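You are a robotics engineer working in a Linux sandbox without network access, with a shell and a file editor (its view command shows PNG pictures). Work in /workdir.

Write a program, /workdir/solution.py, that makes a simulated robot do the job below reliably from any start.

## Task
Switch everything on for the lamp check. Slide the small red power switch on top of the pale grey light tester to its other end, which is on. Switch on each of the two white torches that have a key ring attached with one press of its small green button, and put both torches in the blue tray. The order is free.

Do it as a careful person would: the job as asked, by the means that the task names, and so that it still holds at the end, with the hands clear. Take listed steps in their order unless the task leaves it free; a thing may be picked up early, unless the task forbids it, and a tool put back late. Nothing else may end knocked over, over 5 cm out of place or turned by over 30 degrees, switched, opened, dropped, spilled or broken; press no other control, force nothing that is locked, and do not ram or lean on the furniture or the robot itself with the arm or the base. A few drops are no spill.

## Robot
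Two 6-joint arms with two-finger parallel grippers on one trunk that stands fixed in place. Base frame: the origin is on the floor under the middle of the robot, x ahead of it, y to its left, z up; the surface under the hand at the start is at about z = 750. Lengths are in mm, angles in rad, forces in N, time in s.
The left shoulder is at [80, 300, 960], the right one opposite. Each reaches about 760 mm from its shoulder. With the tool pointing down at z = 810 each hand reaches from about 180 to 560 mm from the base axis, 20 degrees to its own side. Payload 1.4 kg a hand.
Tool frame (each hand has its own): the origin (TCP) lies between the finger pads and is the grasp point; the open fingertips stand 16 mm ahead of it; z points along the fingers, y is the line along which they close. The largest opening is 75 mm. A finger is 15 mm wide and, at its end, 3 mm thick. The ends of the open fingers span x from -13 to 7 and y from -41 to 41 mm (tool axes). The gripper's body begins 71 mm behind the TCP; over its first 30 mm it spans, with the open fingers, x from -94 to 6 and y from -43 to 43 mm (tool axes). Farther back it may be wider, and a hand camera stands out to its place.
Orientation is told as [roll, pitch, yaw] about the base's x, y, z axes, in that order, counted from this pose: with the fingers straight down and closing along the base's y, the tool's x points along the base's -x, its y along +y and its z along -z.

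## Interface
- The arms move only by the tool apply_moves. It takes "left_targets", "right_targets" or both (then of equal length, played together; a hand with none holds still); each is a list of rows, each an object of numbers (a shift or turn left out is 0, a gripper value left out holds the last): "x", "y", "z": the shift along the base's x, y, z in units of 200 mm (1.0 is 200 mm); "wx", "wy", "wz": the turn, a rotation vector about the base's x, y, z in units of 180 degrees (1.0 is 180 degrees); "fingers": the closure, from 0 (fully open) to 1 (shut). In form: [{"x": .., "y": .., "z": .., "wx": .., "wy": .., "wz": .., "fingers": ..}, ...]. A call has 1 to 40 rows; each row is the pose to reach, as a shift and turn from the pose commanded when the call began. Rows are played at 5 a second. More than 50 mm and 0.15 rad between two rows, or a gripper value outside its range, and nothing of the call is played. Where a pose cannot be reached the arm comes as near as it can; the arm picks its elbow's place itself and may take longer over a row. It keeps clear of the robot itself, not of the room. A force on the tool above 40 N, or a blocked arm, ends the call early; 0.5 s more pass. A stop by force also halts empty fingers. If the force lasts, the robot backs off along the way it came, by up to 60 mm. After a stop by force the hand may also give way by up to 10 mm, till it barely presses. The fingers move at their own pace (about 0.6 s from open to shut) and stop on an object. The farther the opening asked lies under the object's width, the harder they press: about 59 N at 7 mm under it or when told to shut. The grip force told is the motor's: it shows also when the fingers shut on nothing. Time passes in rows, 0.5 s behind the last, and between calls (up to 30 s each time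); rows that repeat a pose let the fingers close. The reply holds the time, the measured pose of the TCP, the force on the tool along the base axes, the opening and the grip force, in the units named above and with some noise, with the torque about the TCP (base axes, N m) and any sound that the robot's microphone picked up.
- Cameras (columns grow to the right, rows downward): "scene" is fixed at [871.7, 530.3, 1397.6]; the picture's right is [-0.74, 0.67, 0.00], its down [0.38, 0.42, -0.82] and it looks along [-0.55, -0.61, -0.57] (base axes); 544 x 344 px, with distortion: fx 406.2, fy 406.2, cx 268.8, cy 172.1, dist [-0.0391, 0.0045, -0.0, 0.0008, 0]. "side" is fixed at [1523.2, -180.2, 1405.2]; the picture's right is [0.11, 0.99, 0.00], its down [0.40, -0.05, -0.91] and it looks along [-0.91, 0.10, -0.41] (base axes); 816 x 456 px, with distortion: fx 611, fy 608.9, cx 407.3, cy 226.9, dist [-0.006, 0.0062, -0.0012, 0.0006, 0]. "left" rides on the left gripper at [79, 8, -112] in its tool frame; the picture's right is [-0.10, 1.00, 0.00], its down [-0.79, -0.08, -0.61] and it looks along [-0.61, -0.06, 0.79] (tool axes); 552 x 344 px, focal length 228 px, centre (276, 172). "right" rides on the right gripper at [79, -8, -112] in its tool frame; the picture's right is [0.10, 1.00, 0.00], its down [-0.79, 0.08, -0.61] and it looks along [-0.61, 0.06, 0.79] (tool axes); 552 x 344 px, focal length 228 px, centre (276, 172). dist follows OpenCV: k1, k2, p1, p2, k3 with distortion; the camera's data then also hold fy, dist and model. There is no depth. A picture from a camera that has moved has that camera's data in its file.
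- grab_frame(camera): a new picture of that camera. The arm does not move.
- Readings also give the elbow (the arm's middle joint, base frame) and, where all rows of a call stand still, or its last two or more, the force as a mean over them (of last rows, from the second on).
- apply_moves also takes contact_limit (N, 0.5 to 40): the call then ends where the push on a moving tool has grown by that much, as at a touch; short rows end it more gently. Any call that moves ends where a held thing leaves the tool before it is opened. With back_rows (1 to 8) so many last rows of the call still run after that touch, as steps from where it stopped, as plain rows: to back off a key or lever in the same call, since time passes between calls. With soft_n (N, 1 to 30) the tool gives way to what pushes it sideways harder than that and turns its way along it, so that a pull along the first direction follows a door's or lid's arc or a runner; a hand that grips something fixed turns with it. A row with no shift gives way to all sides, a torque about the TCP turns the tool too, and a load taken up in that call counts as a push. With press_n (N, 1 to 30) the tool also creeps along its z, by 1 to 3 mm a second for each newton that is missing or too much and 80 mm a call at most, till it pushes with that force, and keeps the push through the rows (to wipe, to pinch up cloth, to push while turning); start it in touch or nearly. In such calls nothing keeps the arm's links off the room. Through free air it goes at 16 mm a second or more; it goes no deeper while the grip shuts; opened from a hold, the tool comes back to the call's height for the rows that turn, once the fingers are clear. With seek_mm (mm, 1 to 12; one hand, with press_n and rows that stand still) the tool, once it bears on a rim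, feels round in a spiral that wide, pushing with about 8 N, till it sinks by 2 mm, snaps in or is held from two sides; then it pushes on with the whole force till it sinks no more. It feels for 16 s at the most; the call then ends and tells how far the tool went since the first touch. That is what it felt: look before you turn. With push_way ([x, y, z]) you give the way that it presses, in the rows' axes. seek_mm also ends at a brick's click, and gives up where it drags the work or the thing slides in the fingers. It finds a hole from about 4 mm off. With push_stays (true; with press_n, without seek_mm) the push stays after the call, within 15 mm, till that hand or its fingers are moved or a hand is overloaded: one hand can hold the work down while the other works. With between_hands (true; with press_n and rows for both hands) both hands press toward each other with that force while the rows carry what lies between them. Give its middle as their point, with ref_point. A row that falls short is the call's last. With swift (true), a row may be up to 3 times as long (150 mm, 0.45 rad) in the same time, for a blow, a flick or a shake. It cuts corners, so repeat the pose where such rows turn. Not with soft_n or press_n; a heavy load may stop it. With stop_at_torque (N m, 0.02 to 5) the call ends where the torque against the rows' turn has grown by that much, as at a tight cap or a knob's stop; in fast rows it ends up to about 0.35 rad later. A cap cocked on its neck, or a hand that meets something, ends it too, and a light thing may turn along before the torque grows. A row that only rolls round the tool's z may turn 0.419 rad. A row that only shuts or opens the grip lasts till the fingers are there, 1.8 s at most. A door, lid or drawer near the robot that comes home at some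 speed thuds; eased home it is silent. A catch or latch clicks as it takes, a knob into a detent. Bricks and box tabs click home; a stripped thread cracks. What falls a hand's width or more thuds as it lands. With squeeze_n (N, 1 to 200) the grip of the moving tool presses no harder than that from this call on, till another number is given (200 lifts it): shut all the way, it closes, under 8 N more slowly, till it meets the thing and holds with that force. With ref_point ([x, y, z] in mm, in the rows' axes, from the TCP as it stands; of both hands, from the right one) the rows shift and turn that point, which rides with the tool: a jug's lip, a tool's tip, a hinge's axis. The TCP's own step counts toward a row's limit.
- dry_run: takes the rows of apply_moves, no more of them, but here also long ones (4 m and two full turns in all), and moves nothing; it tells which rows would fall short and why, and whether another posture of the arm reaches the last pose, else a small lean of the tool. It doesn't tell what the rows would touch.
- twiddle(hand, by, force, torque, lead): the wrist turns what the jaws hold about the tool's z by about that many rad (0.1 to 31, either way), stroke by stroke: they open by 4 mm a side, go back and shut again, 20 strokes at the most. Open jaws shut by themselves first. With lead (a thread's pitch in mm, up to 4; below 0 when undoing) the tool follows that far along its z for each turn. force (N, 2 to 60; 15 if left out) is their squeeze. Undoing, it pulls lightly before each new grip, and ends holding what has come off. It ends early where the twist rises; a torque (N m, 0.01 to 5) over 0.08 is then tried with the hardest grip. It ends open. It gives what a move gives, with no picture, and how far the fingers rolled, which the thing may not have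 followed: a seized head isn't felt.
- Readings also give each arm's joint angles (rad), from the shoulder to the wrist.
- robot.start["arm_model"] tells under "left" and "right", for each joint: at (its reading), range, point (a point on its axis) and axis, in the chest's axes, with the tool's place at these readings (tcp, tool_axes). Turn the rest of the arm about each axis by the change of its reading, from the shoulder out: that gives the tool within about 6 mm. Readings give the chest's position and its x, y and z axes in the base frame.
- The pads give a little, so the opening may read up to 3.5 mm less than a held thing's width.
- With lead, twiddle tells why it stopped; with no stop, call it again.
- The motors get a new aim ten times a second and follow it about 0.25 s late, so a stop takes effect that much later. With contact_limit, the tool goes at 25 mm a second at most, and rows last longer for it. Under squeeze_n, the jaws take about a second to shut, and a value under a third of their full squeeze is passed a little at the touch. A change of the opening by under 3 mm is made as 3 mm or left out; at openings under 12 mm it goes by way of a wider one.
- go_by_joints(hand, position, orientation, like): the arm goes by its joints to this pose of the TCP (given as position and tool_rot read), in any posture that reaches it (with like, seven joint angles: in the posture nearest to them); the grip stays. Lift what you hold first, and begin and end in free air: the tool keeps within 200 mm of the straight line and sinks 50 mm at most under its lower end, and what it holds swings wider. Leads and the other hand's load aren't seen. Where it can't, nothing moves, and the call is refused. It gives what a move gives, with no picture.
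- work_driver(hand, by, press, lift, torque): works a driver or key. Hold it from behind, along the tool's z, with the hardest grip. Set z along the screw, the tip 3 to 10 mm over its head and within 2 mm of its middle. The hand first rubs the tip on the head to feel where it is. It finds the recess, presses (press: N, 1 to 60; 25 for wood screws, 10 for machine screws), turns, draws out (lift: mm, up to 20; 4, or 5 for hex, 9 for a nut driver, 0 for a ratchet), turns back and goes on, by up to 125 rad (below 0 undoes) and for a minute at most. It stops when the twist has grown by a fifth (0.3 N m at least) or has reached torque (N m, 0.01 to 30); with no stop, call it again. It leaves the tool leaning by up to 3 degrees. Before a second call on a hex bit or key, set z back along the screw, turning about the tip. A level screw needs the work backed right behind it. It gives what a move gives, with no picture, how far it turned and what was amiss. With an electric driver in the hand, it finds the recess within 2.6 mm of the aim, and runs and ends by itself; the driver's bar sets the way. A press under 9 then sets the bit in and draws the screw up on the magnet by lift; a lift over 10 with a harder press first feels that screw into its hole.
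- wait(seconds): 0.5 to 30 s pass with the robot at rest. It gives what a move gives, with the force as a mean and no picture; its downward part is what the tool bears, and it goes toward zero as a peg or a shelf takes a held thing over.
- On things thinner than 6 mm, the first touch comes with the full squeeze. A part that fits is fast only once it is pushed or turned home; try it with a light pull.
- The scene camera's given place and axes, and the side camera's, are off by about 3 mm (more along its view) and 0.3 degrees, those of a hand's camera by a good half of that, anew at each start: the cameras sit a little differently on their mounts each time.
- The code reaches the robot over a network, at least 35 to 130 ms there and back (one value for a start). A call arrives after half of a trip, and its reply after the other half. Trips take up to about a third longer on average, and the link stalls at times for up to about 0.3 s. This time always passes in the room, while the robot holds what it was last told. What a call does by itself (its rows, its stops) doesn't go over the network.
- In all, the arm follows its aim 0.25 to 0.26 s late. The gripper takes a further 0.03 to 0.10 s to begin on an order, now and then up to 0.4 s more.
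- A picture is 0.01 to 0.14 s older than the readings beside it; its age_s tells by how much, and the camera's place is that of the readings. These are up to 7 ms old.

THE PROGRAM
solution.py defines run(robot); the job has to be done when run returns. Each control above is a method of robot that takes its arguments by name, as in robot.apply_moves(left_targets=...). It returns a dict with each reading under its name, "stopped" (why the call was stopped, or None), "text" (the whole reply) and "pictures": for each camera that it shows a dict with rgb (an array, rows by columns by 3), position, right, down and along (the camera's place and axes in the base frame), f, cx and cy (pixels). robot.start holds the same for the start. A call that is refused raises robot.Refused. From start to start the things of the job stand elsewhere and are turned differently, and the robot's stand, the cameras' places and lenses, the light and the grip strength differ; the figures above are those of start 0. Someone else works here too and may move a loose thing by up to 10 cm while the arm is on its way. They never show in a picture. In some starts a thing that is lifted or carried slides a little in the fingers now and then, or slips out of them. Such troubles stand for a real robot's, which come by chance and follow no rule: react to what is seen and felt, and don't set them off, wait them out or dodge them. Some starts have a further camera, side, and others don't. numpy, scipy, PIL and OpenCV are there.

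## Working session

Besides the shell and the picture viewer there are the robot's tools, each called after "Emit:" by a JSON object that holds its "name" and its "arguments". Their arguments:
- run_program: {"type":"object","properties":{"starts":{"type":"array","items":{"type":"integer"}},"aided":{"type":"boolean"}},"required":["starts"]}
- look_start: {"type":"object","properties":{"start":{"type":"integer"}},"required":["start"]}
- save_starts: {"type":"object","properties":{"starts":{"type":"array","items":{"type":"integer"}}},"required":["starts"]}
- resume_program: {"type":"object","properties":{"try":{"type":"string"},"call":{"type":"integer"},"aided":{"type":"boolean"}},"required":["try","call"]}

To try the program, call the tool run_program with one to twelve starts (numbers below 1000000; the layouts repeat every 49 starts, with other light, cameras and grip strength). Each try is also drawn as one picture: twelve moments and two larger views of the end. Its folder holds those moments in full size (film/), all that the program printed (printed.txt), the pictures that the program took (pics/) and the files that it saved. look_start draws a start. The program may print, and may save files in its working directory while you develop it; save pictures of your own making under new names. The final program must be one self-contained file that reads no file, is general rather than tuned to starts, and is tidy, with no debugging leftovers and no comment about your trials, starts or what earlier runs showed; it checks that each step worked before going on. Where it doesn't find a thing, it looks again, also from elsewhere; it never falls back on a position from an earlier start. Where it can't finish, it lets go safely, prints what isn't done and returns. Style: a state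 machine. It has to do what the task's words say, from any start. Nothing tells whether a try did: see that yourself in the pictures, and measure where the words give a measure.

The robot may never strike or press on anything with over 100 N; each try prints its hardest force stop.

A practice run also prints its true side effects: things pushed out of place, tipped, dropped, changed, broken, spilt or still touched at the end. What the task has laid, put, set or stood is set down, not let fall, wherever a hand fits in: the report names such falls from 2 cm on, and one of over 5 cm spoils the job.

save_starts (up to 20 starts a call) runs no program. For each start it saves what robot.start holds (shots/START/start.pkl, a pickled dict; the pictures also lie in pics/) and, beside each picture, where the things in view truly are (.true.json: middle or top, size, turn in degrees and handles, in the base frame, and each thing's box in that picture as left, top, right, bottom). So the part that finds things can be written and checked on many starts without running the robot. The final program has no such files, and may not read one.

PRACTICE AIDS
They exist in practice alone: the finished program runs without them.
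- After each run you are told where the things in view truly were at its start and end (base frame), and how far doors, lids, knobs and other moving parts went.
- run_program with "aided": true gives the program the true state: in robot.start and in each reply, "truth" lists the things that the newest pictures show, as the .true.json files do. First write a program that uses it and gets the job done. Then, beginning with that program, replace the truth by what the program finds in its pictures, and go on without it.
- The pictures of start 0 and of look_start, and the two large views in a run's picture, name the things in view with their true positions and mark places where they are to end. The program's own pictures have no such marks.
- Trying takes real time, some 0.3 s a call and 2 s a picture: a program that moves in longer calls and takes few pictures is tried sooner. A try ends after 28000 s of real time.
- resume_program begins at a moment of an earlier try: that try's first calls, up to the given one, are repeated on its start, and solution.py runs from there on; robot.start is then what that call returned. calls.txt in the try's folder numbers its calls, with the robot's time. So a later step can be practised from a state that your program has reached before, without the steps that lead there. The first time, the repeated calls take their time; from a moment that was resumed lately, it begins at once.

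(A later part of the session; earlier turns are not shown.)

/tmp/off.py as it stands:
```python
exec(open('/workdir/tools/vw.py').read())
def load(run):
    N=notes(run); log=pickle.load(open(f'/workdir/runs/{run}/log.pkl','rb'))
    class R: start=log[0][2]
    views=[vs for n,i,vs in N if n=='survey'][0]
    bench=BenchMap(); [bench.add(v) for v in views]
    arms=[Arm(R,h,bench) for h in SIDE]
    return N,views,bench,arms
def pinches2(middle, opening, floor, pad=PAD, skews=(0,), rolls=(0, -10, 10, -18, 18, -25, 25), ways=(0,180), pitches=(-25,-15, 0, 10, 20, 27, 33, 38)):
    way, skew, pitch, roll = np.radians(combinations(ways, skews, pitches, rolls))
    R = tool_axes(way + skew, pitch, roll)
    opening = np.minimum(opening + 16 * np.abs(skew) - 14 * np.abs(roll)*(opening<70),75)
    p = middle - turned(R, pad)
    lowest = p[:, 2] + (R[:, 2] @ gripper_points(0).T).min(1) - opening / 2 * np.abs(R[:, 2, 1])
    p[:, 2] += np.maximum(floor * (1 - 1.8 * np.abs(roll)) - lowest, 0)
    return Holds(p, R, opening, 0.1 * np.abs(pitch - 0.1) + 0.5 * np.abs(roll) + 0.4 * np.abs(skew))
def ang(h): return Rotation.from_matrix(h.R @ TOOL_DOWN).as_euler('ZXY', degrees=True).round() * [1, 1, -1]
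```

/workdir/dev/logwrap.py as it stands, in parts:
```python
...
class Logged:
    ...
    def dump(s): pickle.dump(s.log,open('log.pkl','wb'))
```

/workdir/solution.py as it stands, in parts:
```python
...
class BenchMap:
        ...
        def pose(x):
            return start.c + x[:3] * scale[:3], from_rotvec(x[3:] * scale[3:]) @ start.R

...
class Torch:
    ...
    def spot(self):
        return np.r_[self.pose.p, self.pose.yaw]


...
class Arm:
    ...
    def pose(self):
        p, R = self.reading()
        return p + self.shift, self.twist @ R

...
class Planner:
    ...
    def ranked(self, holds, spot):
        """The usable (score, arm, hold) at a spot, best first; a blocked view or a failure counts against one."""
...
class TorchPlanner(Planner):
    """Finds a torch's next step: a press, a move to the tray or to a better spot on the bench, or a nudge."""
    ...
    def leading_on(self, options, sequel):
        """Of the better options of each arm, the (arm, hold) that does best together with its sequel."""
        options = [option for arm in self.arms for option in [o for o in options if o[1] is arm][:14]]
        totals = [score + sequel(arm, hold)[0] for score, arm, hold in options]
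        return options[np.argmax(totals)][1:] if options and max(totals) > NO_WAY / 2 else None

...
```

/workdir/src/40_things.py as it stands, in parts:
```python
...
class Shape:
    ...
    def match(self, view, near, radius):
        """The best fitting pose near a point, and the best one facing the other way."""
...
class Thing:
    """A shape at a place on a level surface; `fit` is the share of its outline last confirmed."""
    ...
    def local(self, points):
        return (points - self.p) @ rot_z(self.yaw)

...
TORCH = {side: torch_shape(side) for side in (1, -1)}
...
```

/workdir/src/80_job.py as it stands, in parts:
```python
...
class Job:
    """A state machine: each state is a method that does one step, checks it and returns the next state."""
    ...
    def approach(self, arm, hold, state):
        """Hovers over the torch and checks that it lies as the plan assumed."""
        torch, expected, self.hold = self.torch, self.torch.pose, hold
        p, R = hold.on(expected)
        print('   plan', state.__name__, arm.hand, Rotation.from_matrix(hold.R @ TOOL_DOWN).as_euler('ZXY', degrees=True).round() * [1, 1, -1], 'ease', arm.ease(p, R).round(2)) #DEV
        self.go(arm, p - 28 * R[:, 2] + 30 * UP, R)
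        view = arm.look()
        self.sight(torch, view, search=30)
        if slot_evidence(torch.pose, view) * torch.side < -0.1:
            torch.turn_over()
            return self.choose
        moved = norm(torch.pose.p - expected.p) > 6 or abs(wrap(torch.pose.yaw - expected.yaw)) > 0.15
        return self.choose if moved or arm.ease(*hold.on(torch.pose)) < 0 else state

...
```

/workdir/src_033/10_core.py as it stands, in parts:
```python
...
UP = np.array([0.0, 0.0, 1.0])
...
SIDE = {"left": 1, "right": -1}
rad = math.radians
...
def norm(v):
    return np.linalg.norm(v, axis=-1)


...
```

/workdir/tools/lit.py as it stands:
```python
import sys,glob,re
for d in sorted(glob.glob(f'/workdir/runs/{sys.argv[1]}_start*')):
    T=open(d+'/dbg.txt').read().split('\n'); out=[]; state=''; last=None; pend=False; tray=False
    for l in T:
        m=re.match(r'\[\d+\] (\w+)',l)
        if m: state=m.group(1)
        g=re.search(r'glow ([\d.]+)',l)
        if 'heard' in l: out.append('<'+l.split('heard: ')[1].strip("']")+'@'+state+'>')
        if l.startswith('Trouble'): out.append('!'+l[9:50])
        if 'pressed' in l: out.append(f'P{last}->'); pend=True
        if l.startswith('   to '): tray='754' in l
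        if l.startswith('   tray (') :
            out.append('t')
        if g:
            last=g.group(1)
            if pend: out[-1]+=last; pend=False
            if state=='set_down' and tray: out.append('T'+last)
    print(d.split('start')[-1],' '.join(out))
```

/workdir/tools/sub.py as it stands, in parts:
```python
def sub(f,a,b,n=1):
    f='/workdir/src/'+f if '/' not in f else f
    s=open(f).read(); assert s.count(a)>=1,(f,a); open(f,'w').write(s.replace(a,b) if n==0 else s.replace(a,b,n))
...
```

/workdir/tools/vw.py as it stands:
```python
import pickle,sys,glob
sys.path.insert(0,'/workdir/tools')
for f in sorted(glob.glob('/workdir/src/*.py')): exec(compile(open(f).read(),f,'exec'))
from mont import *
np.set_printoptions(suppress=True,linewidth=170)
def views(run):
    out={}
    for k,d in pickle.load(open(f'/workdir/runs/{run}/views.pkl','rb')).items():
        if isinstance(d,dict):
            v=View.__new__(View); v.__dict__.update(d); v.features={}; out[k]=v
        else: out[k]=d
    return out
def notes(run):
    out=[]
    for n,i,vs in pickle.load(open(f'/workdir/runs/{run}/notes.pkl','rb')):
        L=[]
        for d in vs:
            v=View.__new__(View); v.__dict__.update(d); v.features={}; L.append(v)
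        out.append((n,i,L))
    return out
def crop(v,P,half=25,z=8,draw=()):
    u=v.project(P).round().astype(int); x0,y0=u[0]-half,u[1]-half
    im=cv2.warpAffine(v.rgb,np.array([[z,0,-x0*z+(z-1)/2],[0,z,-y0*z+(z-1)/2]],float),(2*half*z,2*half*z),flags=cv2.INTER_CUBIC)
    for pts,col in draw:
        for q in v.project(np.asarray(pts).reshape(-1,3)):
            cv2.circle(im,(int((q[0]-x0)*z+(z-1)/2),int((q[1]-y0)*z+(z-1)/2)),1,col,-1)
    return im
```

```bash
cd /workdir; for s in 35 36; do echo == $s; grep -v 'bear\|gone\|watch\|cand\|tester ' runs/034_start$s/dbg.txt | cut -c1-150; done; python tools/lit.py 034
```

```text
== 35
/workdir/runs/034_start35
chart scene 2 (array([-1. ,  1.7,  3. ]), array([-0.18, -0.11,  0.25]))
chart side 2 (array([-0.6,  0.5,  1.8]), array([-0.09,  0.  , -0.21]))
[0] survey
    [(array([491.1, 251.8, 750. ]), -1.0), (array([ 442.1, -129. ,  750. ]), -71.7), (array([623. , 122.4, 750. ]), -145.4), (array([457.2,  -0.3, 750
[33] choose
[33] slide
   miss [-2.1  1.  -1.3] [0.1 0.7 0.3]
   miss [ 0.1  0.6 -0.7] [ 0.   0.2 -0. ]
[92] choose
   plan pick left [90.  0. 33.] ease 0.3
   sight [457.2  -0.2 750. ] -178.9 fit 0.75 contrast 0.73 ring 0.9 slot -0.14 glow 0.95 True 57
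[97] choose
   plan pick right [180. -25.  33.] ease 0.3
   sight [458.1  -1.5 750. ] -173.6 fit 0.92 contrast 0.6 ring 1.0 slot 0.16 glow 0.98 True 63
[108] choose
   plan pick left [90.  0. 33.] ease 0.3
   sight [457.3  -0.1 750. ] -179.1 fit 0.72 contrast 0.75 ring 0.92 slot -0.11 glow 0.92 True 69
[119] choose
   plan pick left [180. -25.  27.] ease 0.3
   sight [457.7  -1.9 750. ] -174.4 fit 0.9 contrast 0.54 ring 0.94 slot 0.05 glow 0.9 True 73
[124] pick
   sight [457.7  -1.9 750. ] -174.4 fit 0.9 contrast 0.38 ring 0.47 slot -0.09 glow 0.93 True 77
   sight [457.7  -1.9 750. ] -174.4 fit 0.9 contrast 0.2 ring 0.11 slot -0.1 glow 1.03 True 84
   miss [-0.8  2.6  0.8] [-0.3  0.  -0.1]
   gripped 24.8 20.5
   gauge [0. 0. 0.] 0.0 0.9 True 90
[144] carry
   to [350.  50. 750.] 150 0.25
   gauge [0. 0. 0.] 0.0 0.0 True 95
[151] set_down
   lowered [ 1.8 -0.8  0.1] 24.8
   sight [352.5  47.  750. ] 157.1 fit 0.85 contrast 0.6 ring 0.3 slot 0.0 glow 0.89 True 104
[162] choose
   plan press right [-8.  0. -0.] ease 0.26
   sight [351.7  47.9 750. ] 158.3 fit 0.78 contrast 0.79 ring 1.0 slot 0.34 glow 1.19 True 112
[176] choose
   plan pick left [180.   0.  10.] ease 0.3
   sight [352.7  49.2 750. ] 152.7 fit 0.95 contrast 0.73 ring 0.99 slot 0.4 glow 1.05 True 119
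[188] pick
   sight [352.7  49.2 750. ] 152.5 fit 0.98 contrast 0.62 ring 0.65 slot 0.33 glow 1.12 True 124
   sight [352.9  49.2 750. ] 152.7 fit 0.82 contrast 0.43 ring 0.6 slot 0.26 glow 1.21 True 131
   miss [ 0.5 -0.6 -1. ] [0.1 0.2 0.1]
   gripped 30.9 19.7
   gauge [ 0.1 -0.6  0. ] 0.7 0.83 True 133
[205] carry
   to [350.  50. 750.] -135 0.29
   gauge [ 0.2 -0.   0. ] -0.0 0.95 True 138
[212] set_down
   lowered [-0.7  1.   0.8] 30.9
   sight [349.3  50.4 750. ] -134.5 fit 0.99 contrast 0.73 ring 0.88 slot 0.36 glow 1.01 True 146
[222] choose
   plan press left [ 8.  0. -0.] ease 0.3
   sight [349.2  50.3 750. ] -134.3 fit 0.98 contrast 0.7 ring 0.84 slot 0.43 glow 1.26 True 152
[232] press
   sight [349.2  50.5 750. ] -134.4 fit 0.99 contrast 0.78 ring 0.78 slot 0.46 glow 1.34 True 157
   sight [349.   50.6 750. ] -134.4 fit 0.95 contrast 0.8 ring 0.67 slot 0.44 glow 1.52 True 164
   miss [-0.1 -0.6 -0. ] [ 0.1 -0.2 -0.2]
   >> 165 apply_moves ['heard: click']
   pressed 28.9 6.8
   sight [349.5  50.6 750. ] -136.0 fit 0.98 contrast 0.8 ring 0.69 slot 0.43 glow 2.87 True 167
[253] choose
   plan pick right [180.   0.  10.] ease 0.3
   sight [350.   50.8 750. ] -136.0 fit 0.95 contrast 0.7 ring 0.88 slot 0.45 glow 0.94 True 176
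[267] pick
   sight [349.8  50.6 750. ] -136.2 fit 0.99 contrast 0.77 ring 0.82 slot 0.35 glow 1.06 True 181
   sight [349.7  50.6 750. ] -136.0 fit 0.94 contrast 0.66 ring 0.76 slot 0.24 glow 1.32 True 188
   miss [ 2.8 -0.3 -0.5] [-0.2  0.4 -0.1]
   gripped 30.9 19.5
   gauge [ 0.2 -0.3  0. ] 0.4 0.93 True 190
[283] carry
   to [430.8 -94.8 754. ] 123 0.95
   tray (array([ 441.2, -128.2,  750. ]), -71.9, 0.89, array([0.84, 0.43])) [432. -97. 862.] True 194
   gauge [-0.  -0.1  0. ] 0.2 0.96 True 196
[293] set_down
   lowered [-0.2  1.8  1.9] 30.9
   sight [429.  -95.8 754. ] 121.8 fit 0.92 contrast 0.8 ring 0.05 slot 0.26 glow 1.17 True 207
[307] choose
   plan pick left [180. -10.  38.] ease 0.3
   sight [622.4 121.1 750. ] -146.2 fit 0.89 contrast 0.47 ring 0.77 slot 0.25 glow 0.93 True 214
[317] pick
   sight [622.4 121.1 750. ] -146.2 fit 0.89 contrast 0.31 ring 0.66 slot 0.22 glow 0.98 True 219
   sight [622.4 121.1 750. ] -146.2 fit 0.89 contrast 0.27 ring 0.46 slot 0.37 glow 1.06 False 224
   miss [ 0.5 -0.3 -0.5] [0.1 0.2 0. ]
   gripped 30.6 20.5
   gauge [0. 0. 0.] 0.0 0.89 False 226
[331] carry
   to [425.  75. 750.] -135 0.22
   gauge [0. 0. 0.] 0.0 0.0 True 231
[339] set_down
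   lowered [0.  0.3 0.4] 30.6
   sight [425.3  75.3 750. ] -135.7 fit 0.85 contrast 0.47 ring 0.7 slot 0.1 glow 0.99 True 239
[348] choose
   plan press left [ 8.  0. -0.] ease 0.3
   sight [425.5  75.2 750. ] -135.9 fit 1.0 contrast 0.72 ring 1.0 slot 0.45 glow 1.26 True 245
[358] press
   sight [425.5  75.2 750. ] -136.0 fit 0.99 contrast 0.79 ring 1.0 slot 0.44 glow 1.34 True 249
   sight [425.6  75.3 750. ] -135.9 fit 0.97 contrast 0.8 ring 1.0 slot 0.45 glow 1.51 True 256
   miss [-0.9 -0.4  1.4] [-0.1 -0.2  0.2]
   >> 257 apply_moves ['heard: click']
   pressed 29.2 6.0
   sight [426.1  75.5 750. ] -138.2 fit 0.96 contrast 0.81 ring 0.98 slot 0.43 glow 2.99 True 259
[378] choose
   plan pick right [180.   0.  20.] ease 0.3
   sight [426.4  75.7 750. ] -138.3 fit 1.0 contrast 0.74 ring 1.0 slot 0.37 glow 1.04 True 268
[393] pick
   sight [426.3  75.8 750. ] -138.1 fit 0.95 contrast 0.68 ring 1.0 slot 0.3 glow 1.0 True 273
   sight [426.   75.6 750. ] -138.0 fit 0.91 contrast 0.61 ring 0.94 slot 0.23 glow 1.1 True 280
   miss [ 0.7 -0.3 -1.2] [-0.2  0.1 -0.2]
   gripped 31.3 19.9
   gauge [ 0.1 -0.6  0. ] 0.8 0.9 True 282
[409] carry
   to [ 431.5 -169.2  754. ] -72 0.87
   tray (array([ 441.8, -127.4,  750. ]), 107.9, 0.69, array([0.84, 0.3 ])) [ 432. -166.  862.] True 286
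   gauge [-0.2  0.3  0. ] -0.9 0.89 True 288
[420] set_down
   lowered [1.1 0.9 1.8] 30.9
   sight [ 434.3 -168.5  754. ] -72.0 fit 0.93 contrast 0.81 ring 0.08 slot 0.37 glow 1.79 True 302
[438] choose
[438] survey
    [(array([491. , 252.9, 750. ]), -1.8), (array([ 442.1, -127.1,  750. ]), 108.1), (array([ 438.2, -169.8,  754. ]), -72.8), (array([ 429.7, -100.1,
[465] choose
[465] finish
Done.
== 36
/workdir/runs/034_start36
chart scene 2 (array([-3.6, -0.3, -4.1]), array([ 0.  ,  0.  , -0.44]))
chart side 2 (array([-2.9, -3. ,  2.5]), array([-0.15,  0.1 , -0.11]))
[0] survey
    [(array([490.9, 250.5, 750. ]), -0.7), (array([ 386.3, -234.7,  750. ]), 27.1), (array([422.9, 138.6, 750. ]), -31.0), (array([571.8, 186.7, 750. 
[33] choose
[33] slide
   miss [-2.  -1.3 -2.2] [ 0.   0.4 -0.5]
   miss [ 0.7 -1.3 -0.1] [-0.1 -0.1 -0.3]
[95] choose
   plan press left [ 8.  0. -0.] ease 0.3
   sight [422.7 138.5 750. ] -31.0 fit 0.98 contrast 0.84 ring 0.68 slot 0.53 glow 1.11 True 61
[99] press
   sight [422.7 138.6 750. ] -31.1 fit 0.97 contrast 0.82 ring 0.53 slot 0.51 glow 1.41 True 65
   sight [422.7 138.6 750. ] -31.1 fit 0.93 contrast 0.63 ring 0.49 slot 0.49 glow 1.6 True 70
   miss [0.  0.5 0.1] [0.1 0.1 0. ]
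   >> 71 apply_moves ['heard: click']
   pressed 28.8 6.8
   sight [422.6 139.7 750. ] -32.9 fit 0.92 contrast 0.63 ring 0.38 slot 0.44 glow 3.21 True 73
[117] choose
   plan pick right [-0. 18. 10.] ease 0.3
   sight [422.7 139.9 750. ] -32.5 fit 0.93 contrast 0.68 ring 0.94 slot 0.39 glow 1.24 True 81
[128] pick
   sight [422.8 139.7 750. ] -32.4 fit 0.85 contrast 0.55 ring 0.95 slot 0.46 glow 2.94 True 86
   sight [422.3 139.7 750. ] -32.4 fit 0.71 contrast 0.36 ring 0.99 slot 0.35 glow 2.03 True 90
   miss [-1.8 -0.1  0.7] [-0.2 -0.1  0.2]
   gripped 29.2 21.2
   gauge [0.3 0.6 0. ] -0.6 0.77 True 96
[146] carry
   to [ 418.3 -218.4  754. ] 27 0.95
   tray (array([ 386.4, -235.1,  750. ]), 27.1, 0.73, array([0.92, 0.31])) [ 403. -237.  863.] True 100
   gauge [ 0.5 -0.3  0. ] -2.3 0.84 True 102
[158] set_down
   lowered [ 0.4 -0.7  1.9] 28.2
   sight [ 420.2 -222.   754. ] 26.9 fit 0.9 contrast 0.75 ring 0.08 slot 0.13 glow 2.17 True 115
[175] choose
   plan pick left [-90.   5.  -0.] ease 0.19
   sight [572.4 188.1 750. ] 3.0 fit 0.68 contrast 0.33 ring 0.97 slot 0.38 glow 1.24 True 122
[185] pick
   sight [572.4 188.1 750. ] 3.0 fit 0.68 contrast 0.22 ring 0.94 slot 0.08 glow 1.22 True 127
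   sight [572.4 188.1 750. ] 3.0 fit 0.68 contrast -0.06 ring 0.36 slot -0.05 glow 7.02 True 134
   miss [-1.9 -0.6 -2.1] [-0.   0.4 -0.1]
   sight [572.4 188.1 750. ] 3.0 fit 0.68 contrast -0.04 ring 0.48 slot -0.06 glow 6.94 True 141
   miss [ 0.1 -0.7  0.2] [-0.1 -0.2 -0.1]
   gripped 63.2 20.9
   gauge [0. 0. 0.] 0.0 0.68 True 143
[210] carry
   to [425.  50. 750.] 15 0.25
   gauge [-0.3 -0.1  0. ] -1.7 1.0 True 148
[218] set_down
   lowered [0.  0.1 0.1] 63.2
   sight [426.3  54.  750. ] 16.2 fit 0.99 contrast 0.8 ring 0.94 slot 0.4 glow 1.27 True 156
[229] choose
   plan press left [ 8.  0. -0.] ease 0.3
   sight [426.1  54.  750. ] 16.0 fit 0.95 contrast 0.77 ring 0.69 slot 0.44 glow 1.07 True 160
[234] press
   sight [426.1  54.1 750. ] 16.1 fit 0.92 contrast 0.75 ring 0.63 slot 0.48 glow 1.28 True 164
   sight [426.  54. 750.] 16.0 fit 0.91 contrast 0.54 ring 0.44 slot 0.47 glow 1.41 True 171
   miss [ 1.3 -0.9 -0.1] [-0.2 -0.3  0. ]
   >> 172 apply_moves ['heard: click']
   pressed 28.8 6.7
   sight [425.1  56.6 750. ] 9.2 fit 0.91 contrast 0.54 ring 0.58 slot 0.38 glow 3.06 True 174
[254] choose
   plan pick right [-0.  0. 10.] ease 0.28
   sight [425.4  56.6 750. ] 8.9 fit 0.98 contrast 0.68 ring 0.99 slot 0.4 glow 1.04 True 182
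[266] pick
   sight [425.4  56.6 750. ] 9.1 fit 0.91 contrast 0.57 ring 0.85 slot 0.42 glow 3.2 True 186
   sight [425.2  56.5 750. ] 9.4 fit 0.71 contrast 0.37 ring 0.63 slot 0.34 glow 1.23 True 193
   miss [-1.3 -1.4 -1.5] [-0.4  0.4 -0.3]
   gripped 30.8 19.0
   gauge [ 0.3 -1.4  0. ] 1.5 0.87 True 195
[281] carry
   to [ 364.3 -271.1  754. ] -48 0.87
   tray (array([ 386., -235.,  750.]), 27.1, 0.93, array([0.81, 0.58])) [ 355. -262.  864.] True 199
   gauge [0.1 0.1 0. ] -0.0 0.96 True 201
[292] set_down
   lowered [-0.3 -0.5  1.3] 30.8
   sight [ 362.7 -273.1  754. ] -48.1 fit 0.92 contrast 0.72 ring 0.05 slot 0.28 glow 1.86 True 213
[307] choose
[307] survey
    [(array([490.7, 250.4, 750. ]), -0.6), (array([ 386.3, -234.7,  750. ]), -152.9), (array([ 421.8, -224.3,  754. ]), 26.4), (array([ 358.9, -274.8,
[333] choose
[333] finish
Done.
35 <click@press> P1.52->2.87 t T1.17 <click@press> P1.51->2.99 t T1.79
36 <click@press> P1.6->3.21 t T2.17 <click@press> P1.41->3.06 t T1.86
```

```bash
cd /workdir; cat > /tmp/sl.py <<'P'
exec(open('/tmp/off.py').read())
import os,re
runs=sorted(os.path.basename(os.path.dirname(f)) for f in glob.glob('/workdir/runs/03[0134]_*/notes.pkl')+glob.glob('/workdir/runs/029_*/notes.pkl'))
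out=[]
for run in runs:
    L=open(f'/workdir/runs/{run}/dbg.txt').read().split('\n')
    V={i:vs[0] for n,i,vs in notes(run) if n in SIDE}
    for a,b in zip(L,L[1:]):
        m=re.match(r'\s+sight \[(.*)\] (\S+) .* slot (\S+) .* (\d+)$',b)
        if m and 'plan' in a:
            p=np.array(m[1].split(),float); t=Thing(TORCH[1],p,rad(float(m[2]))); v=V[int(m[4])]
            c=t.local(v.c)-12*UP; c/=norm(c)
            out.append((run,a.split()[1],*c.round(2),float(m[3])))
pickle.dump(out,open('/tmp/sl.pkl','wb'))
A=np.array([o[2:] for o in out])
for lo in np.arange(0.4,1,0.05):
    k=(A[:,2]>=lo)&(A[:,2]<lo+.05)
    if k.any(): print(round(lo,2),k.sum(),A[k,3].min(),np.median(A[k,3]))
print(sorted(out,key=lambda o:o[-1])[:8])
print('press',min(o[4] for o in out if o[1]=='press'),min(o[5] for o in out if o[1]=='press'))
P
python /tmp/sl.py | sed 's/np.float64//g'; cat dev/hooks.py
```

```text
0.5 5 0.25 0.26
0.55 7 0.05 0.29
0.6 11 -0.14 0.27
0.65 9 -0.11 0.31
0.7 21 0.23 0.33
0.75 19 0.25 0.34
0.8 42 -0.3 0.36
0.85 36 0.29 0.39
0.9 74 -0.38 0.41
0.95 1 0.36 0.36
[('031_start72', 'pick', (0.36), (-0.05), (0.93), -0.38), ('031_start72', 'pick', (0.59), (0.0), (0.81), -0.3), ('031_start72', 'press', (-0.34), (0.1), (0.93), -0.3), ('031_start72', 'pick', (0.55), (-0.09), (0.83), -0.28), ('034_start35', 'pick', (-0.04), (-0.77), (0.64), -0.14), ('034_start35', 'pick', (0.05), (-0.75), (0.66), -0.11), ('034_start35', 'pick', (0.76), (-0.3), (0.58), 0.05), ('034_start35', 'pick', (0.75), (-0.21), (0.62), 0.16)]
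press 0.82 -0.3

import os
_n=int(os.getcwd().split('start')[-1]) if 'start' in os.getcwd() else 0
_mode=(_n//10000-90) if _n>=900000 else -1
_done=[]
_play=Arm.play; _move=Job.move_load; _choose=Job.choose; _appr=Job.approach; _slide=Job.slide
def play(self,aims,opening=None,**o):
    f=getattr(self,'dropat',None)
    if f is None: return _play(self,aims,opening,**o)
    self.dropat=None
    _play(self,aims[:max(1,int(f*(len(aims)-2)))])
    print('   DROP at',self.pose()[0].round())
    _play(self,[self.aim]*2,42.0); _play(self,[self.aim]*6,0.0)
    raise Trouble('injected drop')
def move_load(self,p,R,over=None):
    want={0:(True,0.35),1:(True,0.65),2:(True,1.0),3:(False,0.6),4:(True,0.5)}.get(_mode)
    if want and not _done and want[0]==(over is not None):
        _done.append(1); self.arm.dropat=want[1]
    return _move(self,p,R,over)
def choose(self):
    if _mode==5 and not _done:
        _done.append(1); s=self.scene
        s.tester.p+=[-50,60,0]; s.tester.yaw+=0.2
    elif _mode==5 and len(_done)==1 and self.switched:
        _done.append(1)
        for t in self.scene.torches: t.pose.p+=[-45,-30,0]; t.pose.yaw+=0.3
    elif _mode==5 and len(_done)==2 and any(t.lit for t in self.scene.torches):
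        _done.append(1); self.scene.tray.p+=[-40,-70,0]; self.scene.tray.yaw+=0.2
    return _choose(self)
Arm.play=play; Job.move_load=move_load; Job.choose=choose
```

```bash
cd /workdir; python - <<'P'
import sys; sys.path.insert(0,'tools')
from sub import *
sub('src/80_job.py','torch.side < -0.1:','torch.side < -0.18:')
P
cat > dev/hooks2.py <<'P'

import os
_n=int(os.getcwd().split('start')[-1]) if 'start' in os.getcwd() else 0
_mode=(_n//10000-90) if _n>=900000 else -1
_grasps=grasps; _press=TorchPlanner.press; _grasp=TorchPlanner.grasp; _nudge=Job.nudge; _down=Job.set_down
_moved=[]
def _fresh(t): return not t.lit and not any(norm(t.pose.p-q)<110 for q in _moved)
def press(self): return None if _mode in (6,7,8) and _fresh(self.torch) and self.grasp_or_nudge() else _press(self)
def grasp_or_nudge(self):
    if _mode==6: return self.nudge()
    H=_grasps(self.torch.side)[{7:1,8:3}[_mode]]
    return self.leading_on(self.ranked(H,self.torch.spot()),self.destination)
def grasp(self):
    if _mode in (6,7,8) and _fresh(self.torch) and self.grasp_or_nudge(): return None if _mode==6 else self.grasp_or_nudge()
    return _grasp(self)
def nudge(self):
    _moved.append(self.torch.pose.p.copy()); return _nudge(self)
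def set_down(self):
    _moved.append(self.spot.p.copy()); return _down(self)
TorchPlanner.press=press; TorchPlanner.grasp=grasp; TorchPlanner.grasp_or_nudge=grasp_or_nudge; Job.nudge=nudge; Job.set_down=set_down
P
cat src/*.py dev/hooks2.py dev/main.py > solution.py; python - <<'P'
for m,L in ((96,(35,36,21,16)),(97,(0,6)),(98,(3,17))):
    print([next(n for n in range(m*10000,m*10000+60) if n%49==l) for l in L])
P
```

```text
[960043, 960044, 960029, 960024]
[970004, 970010]
[980003, 980017]
```

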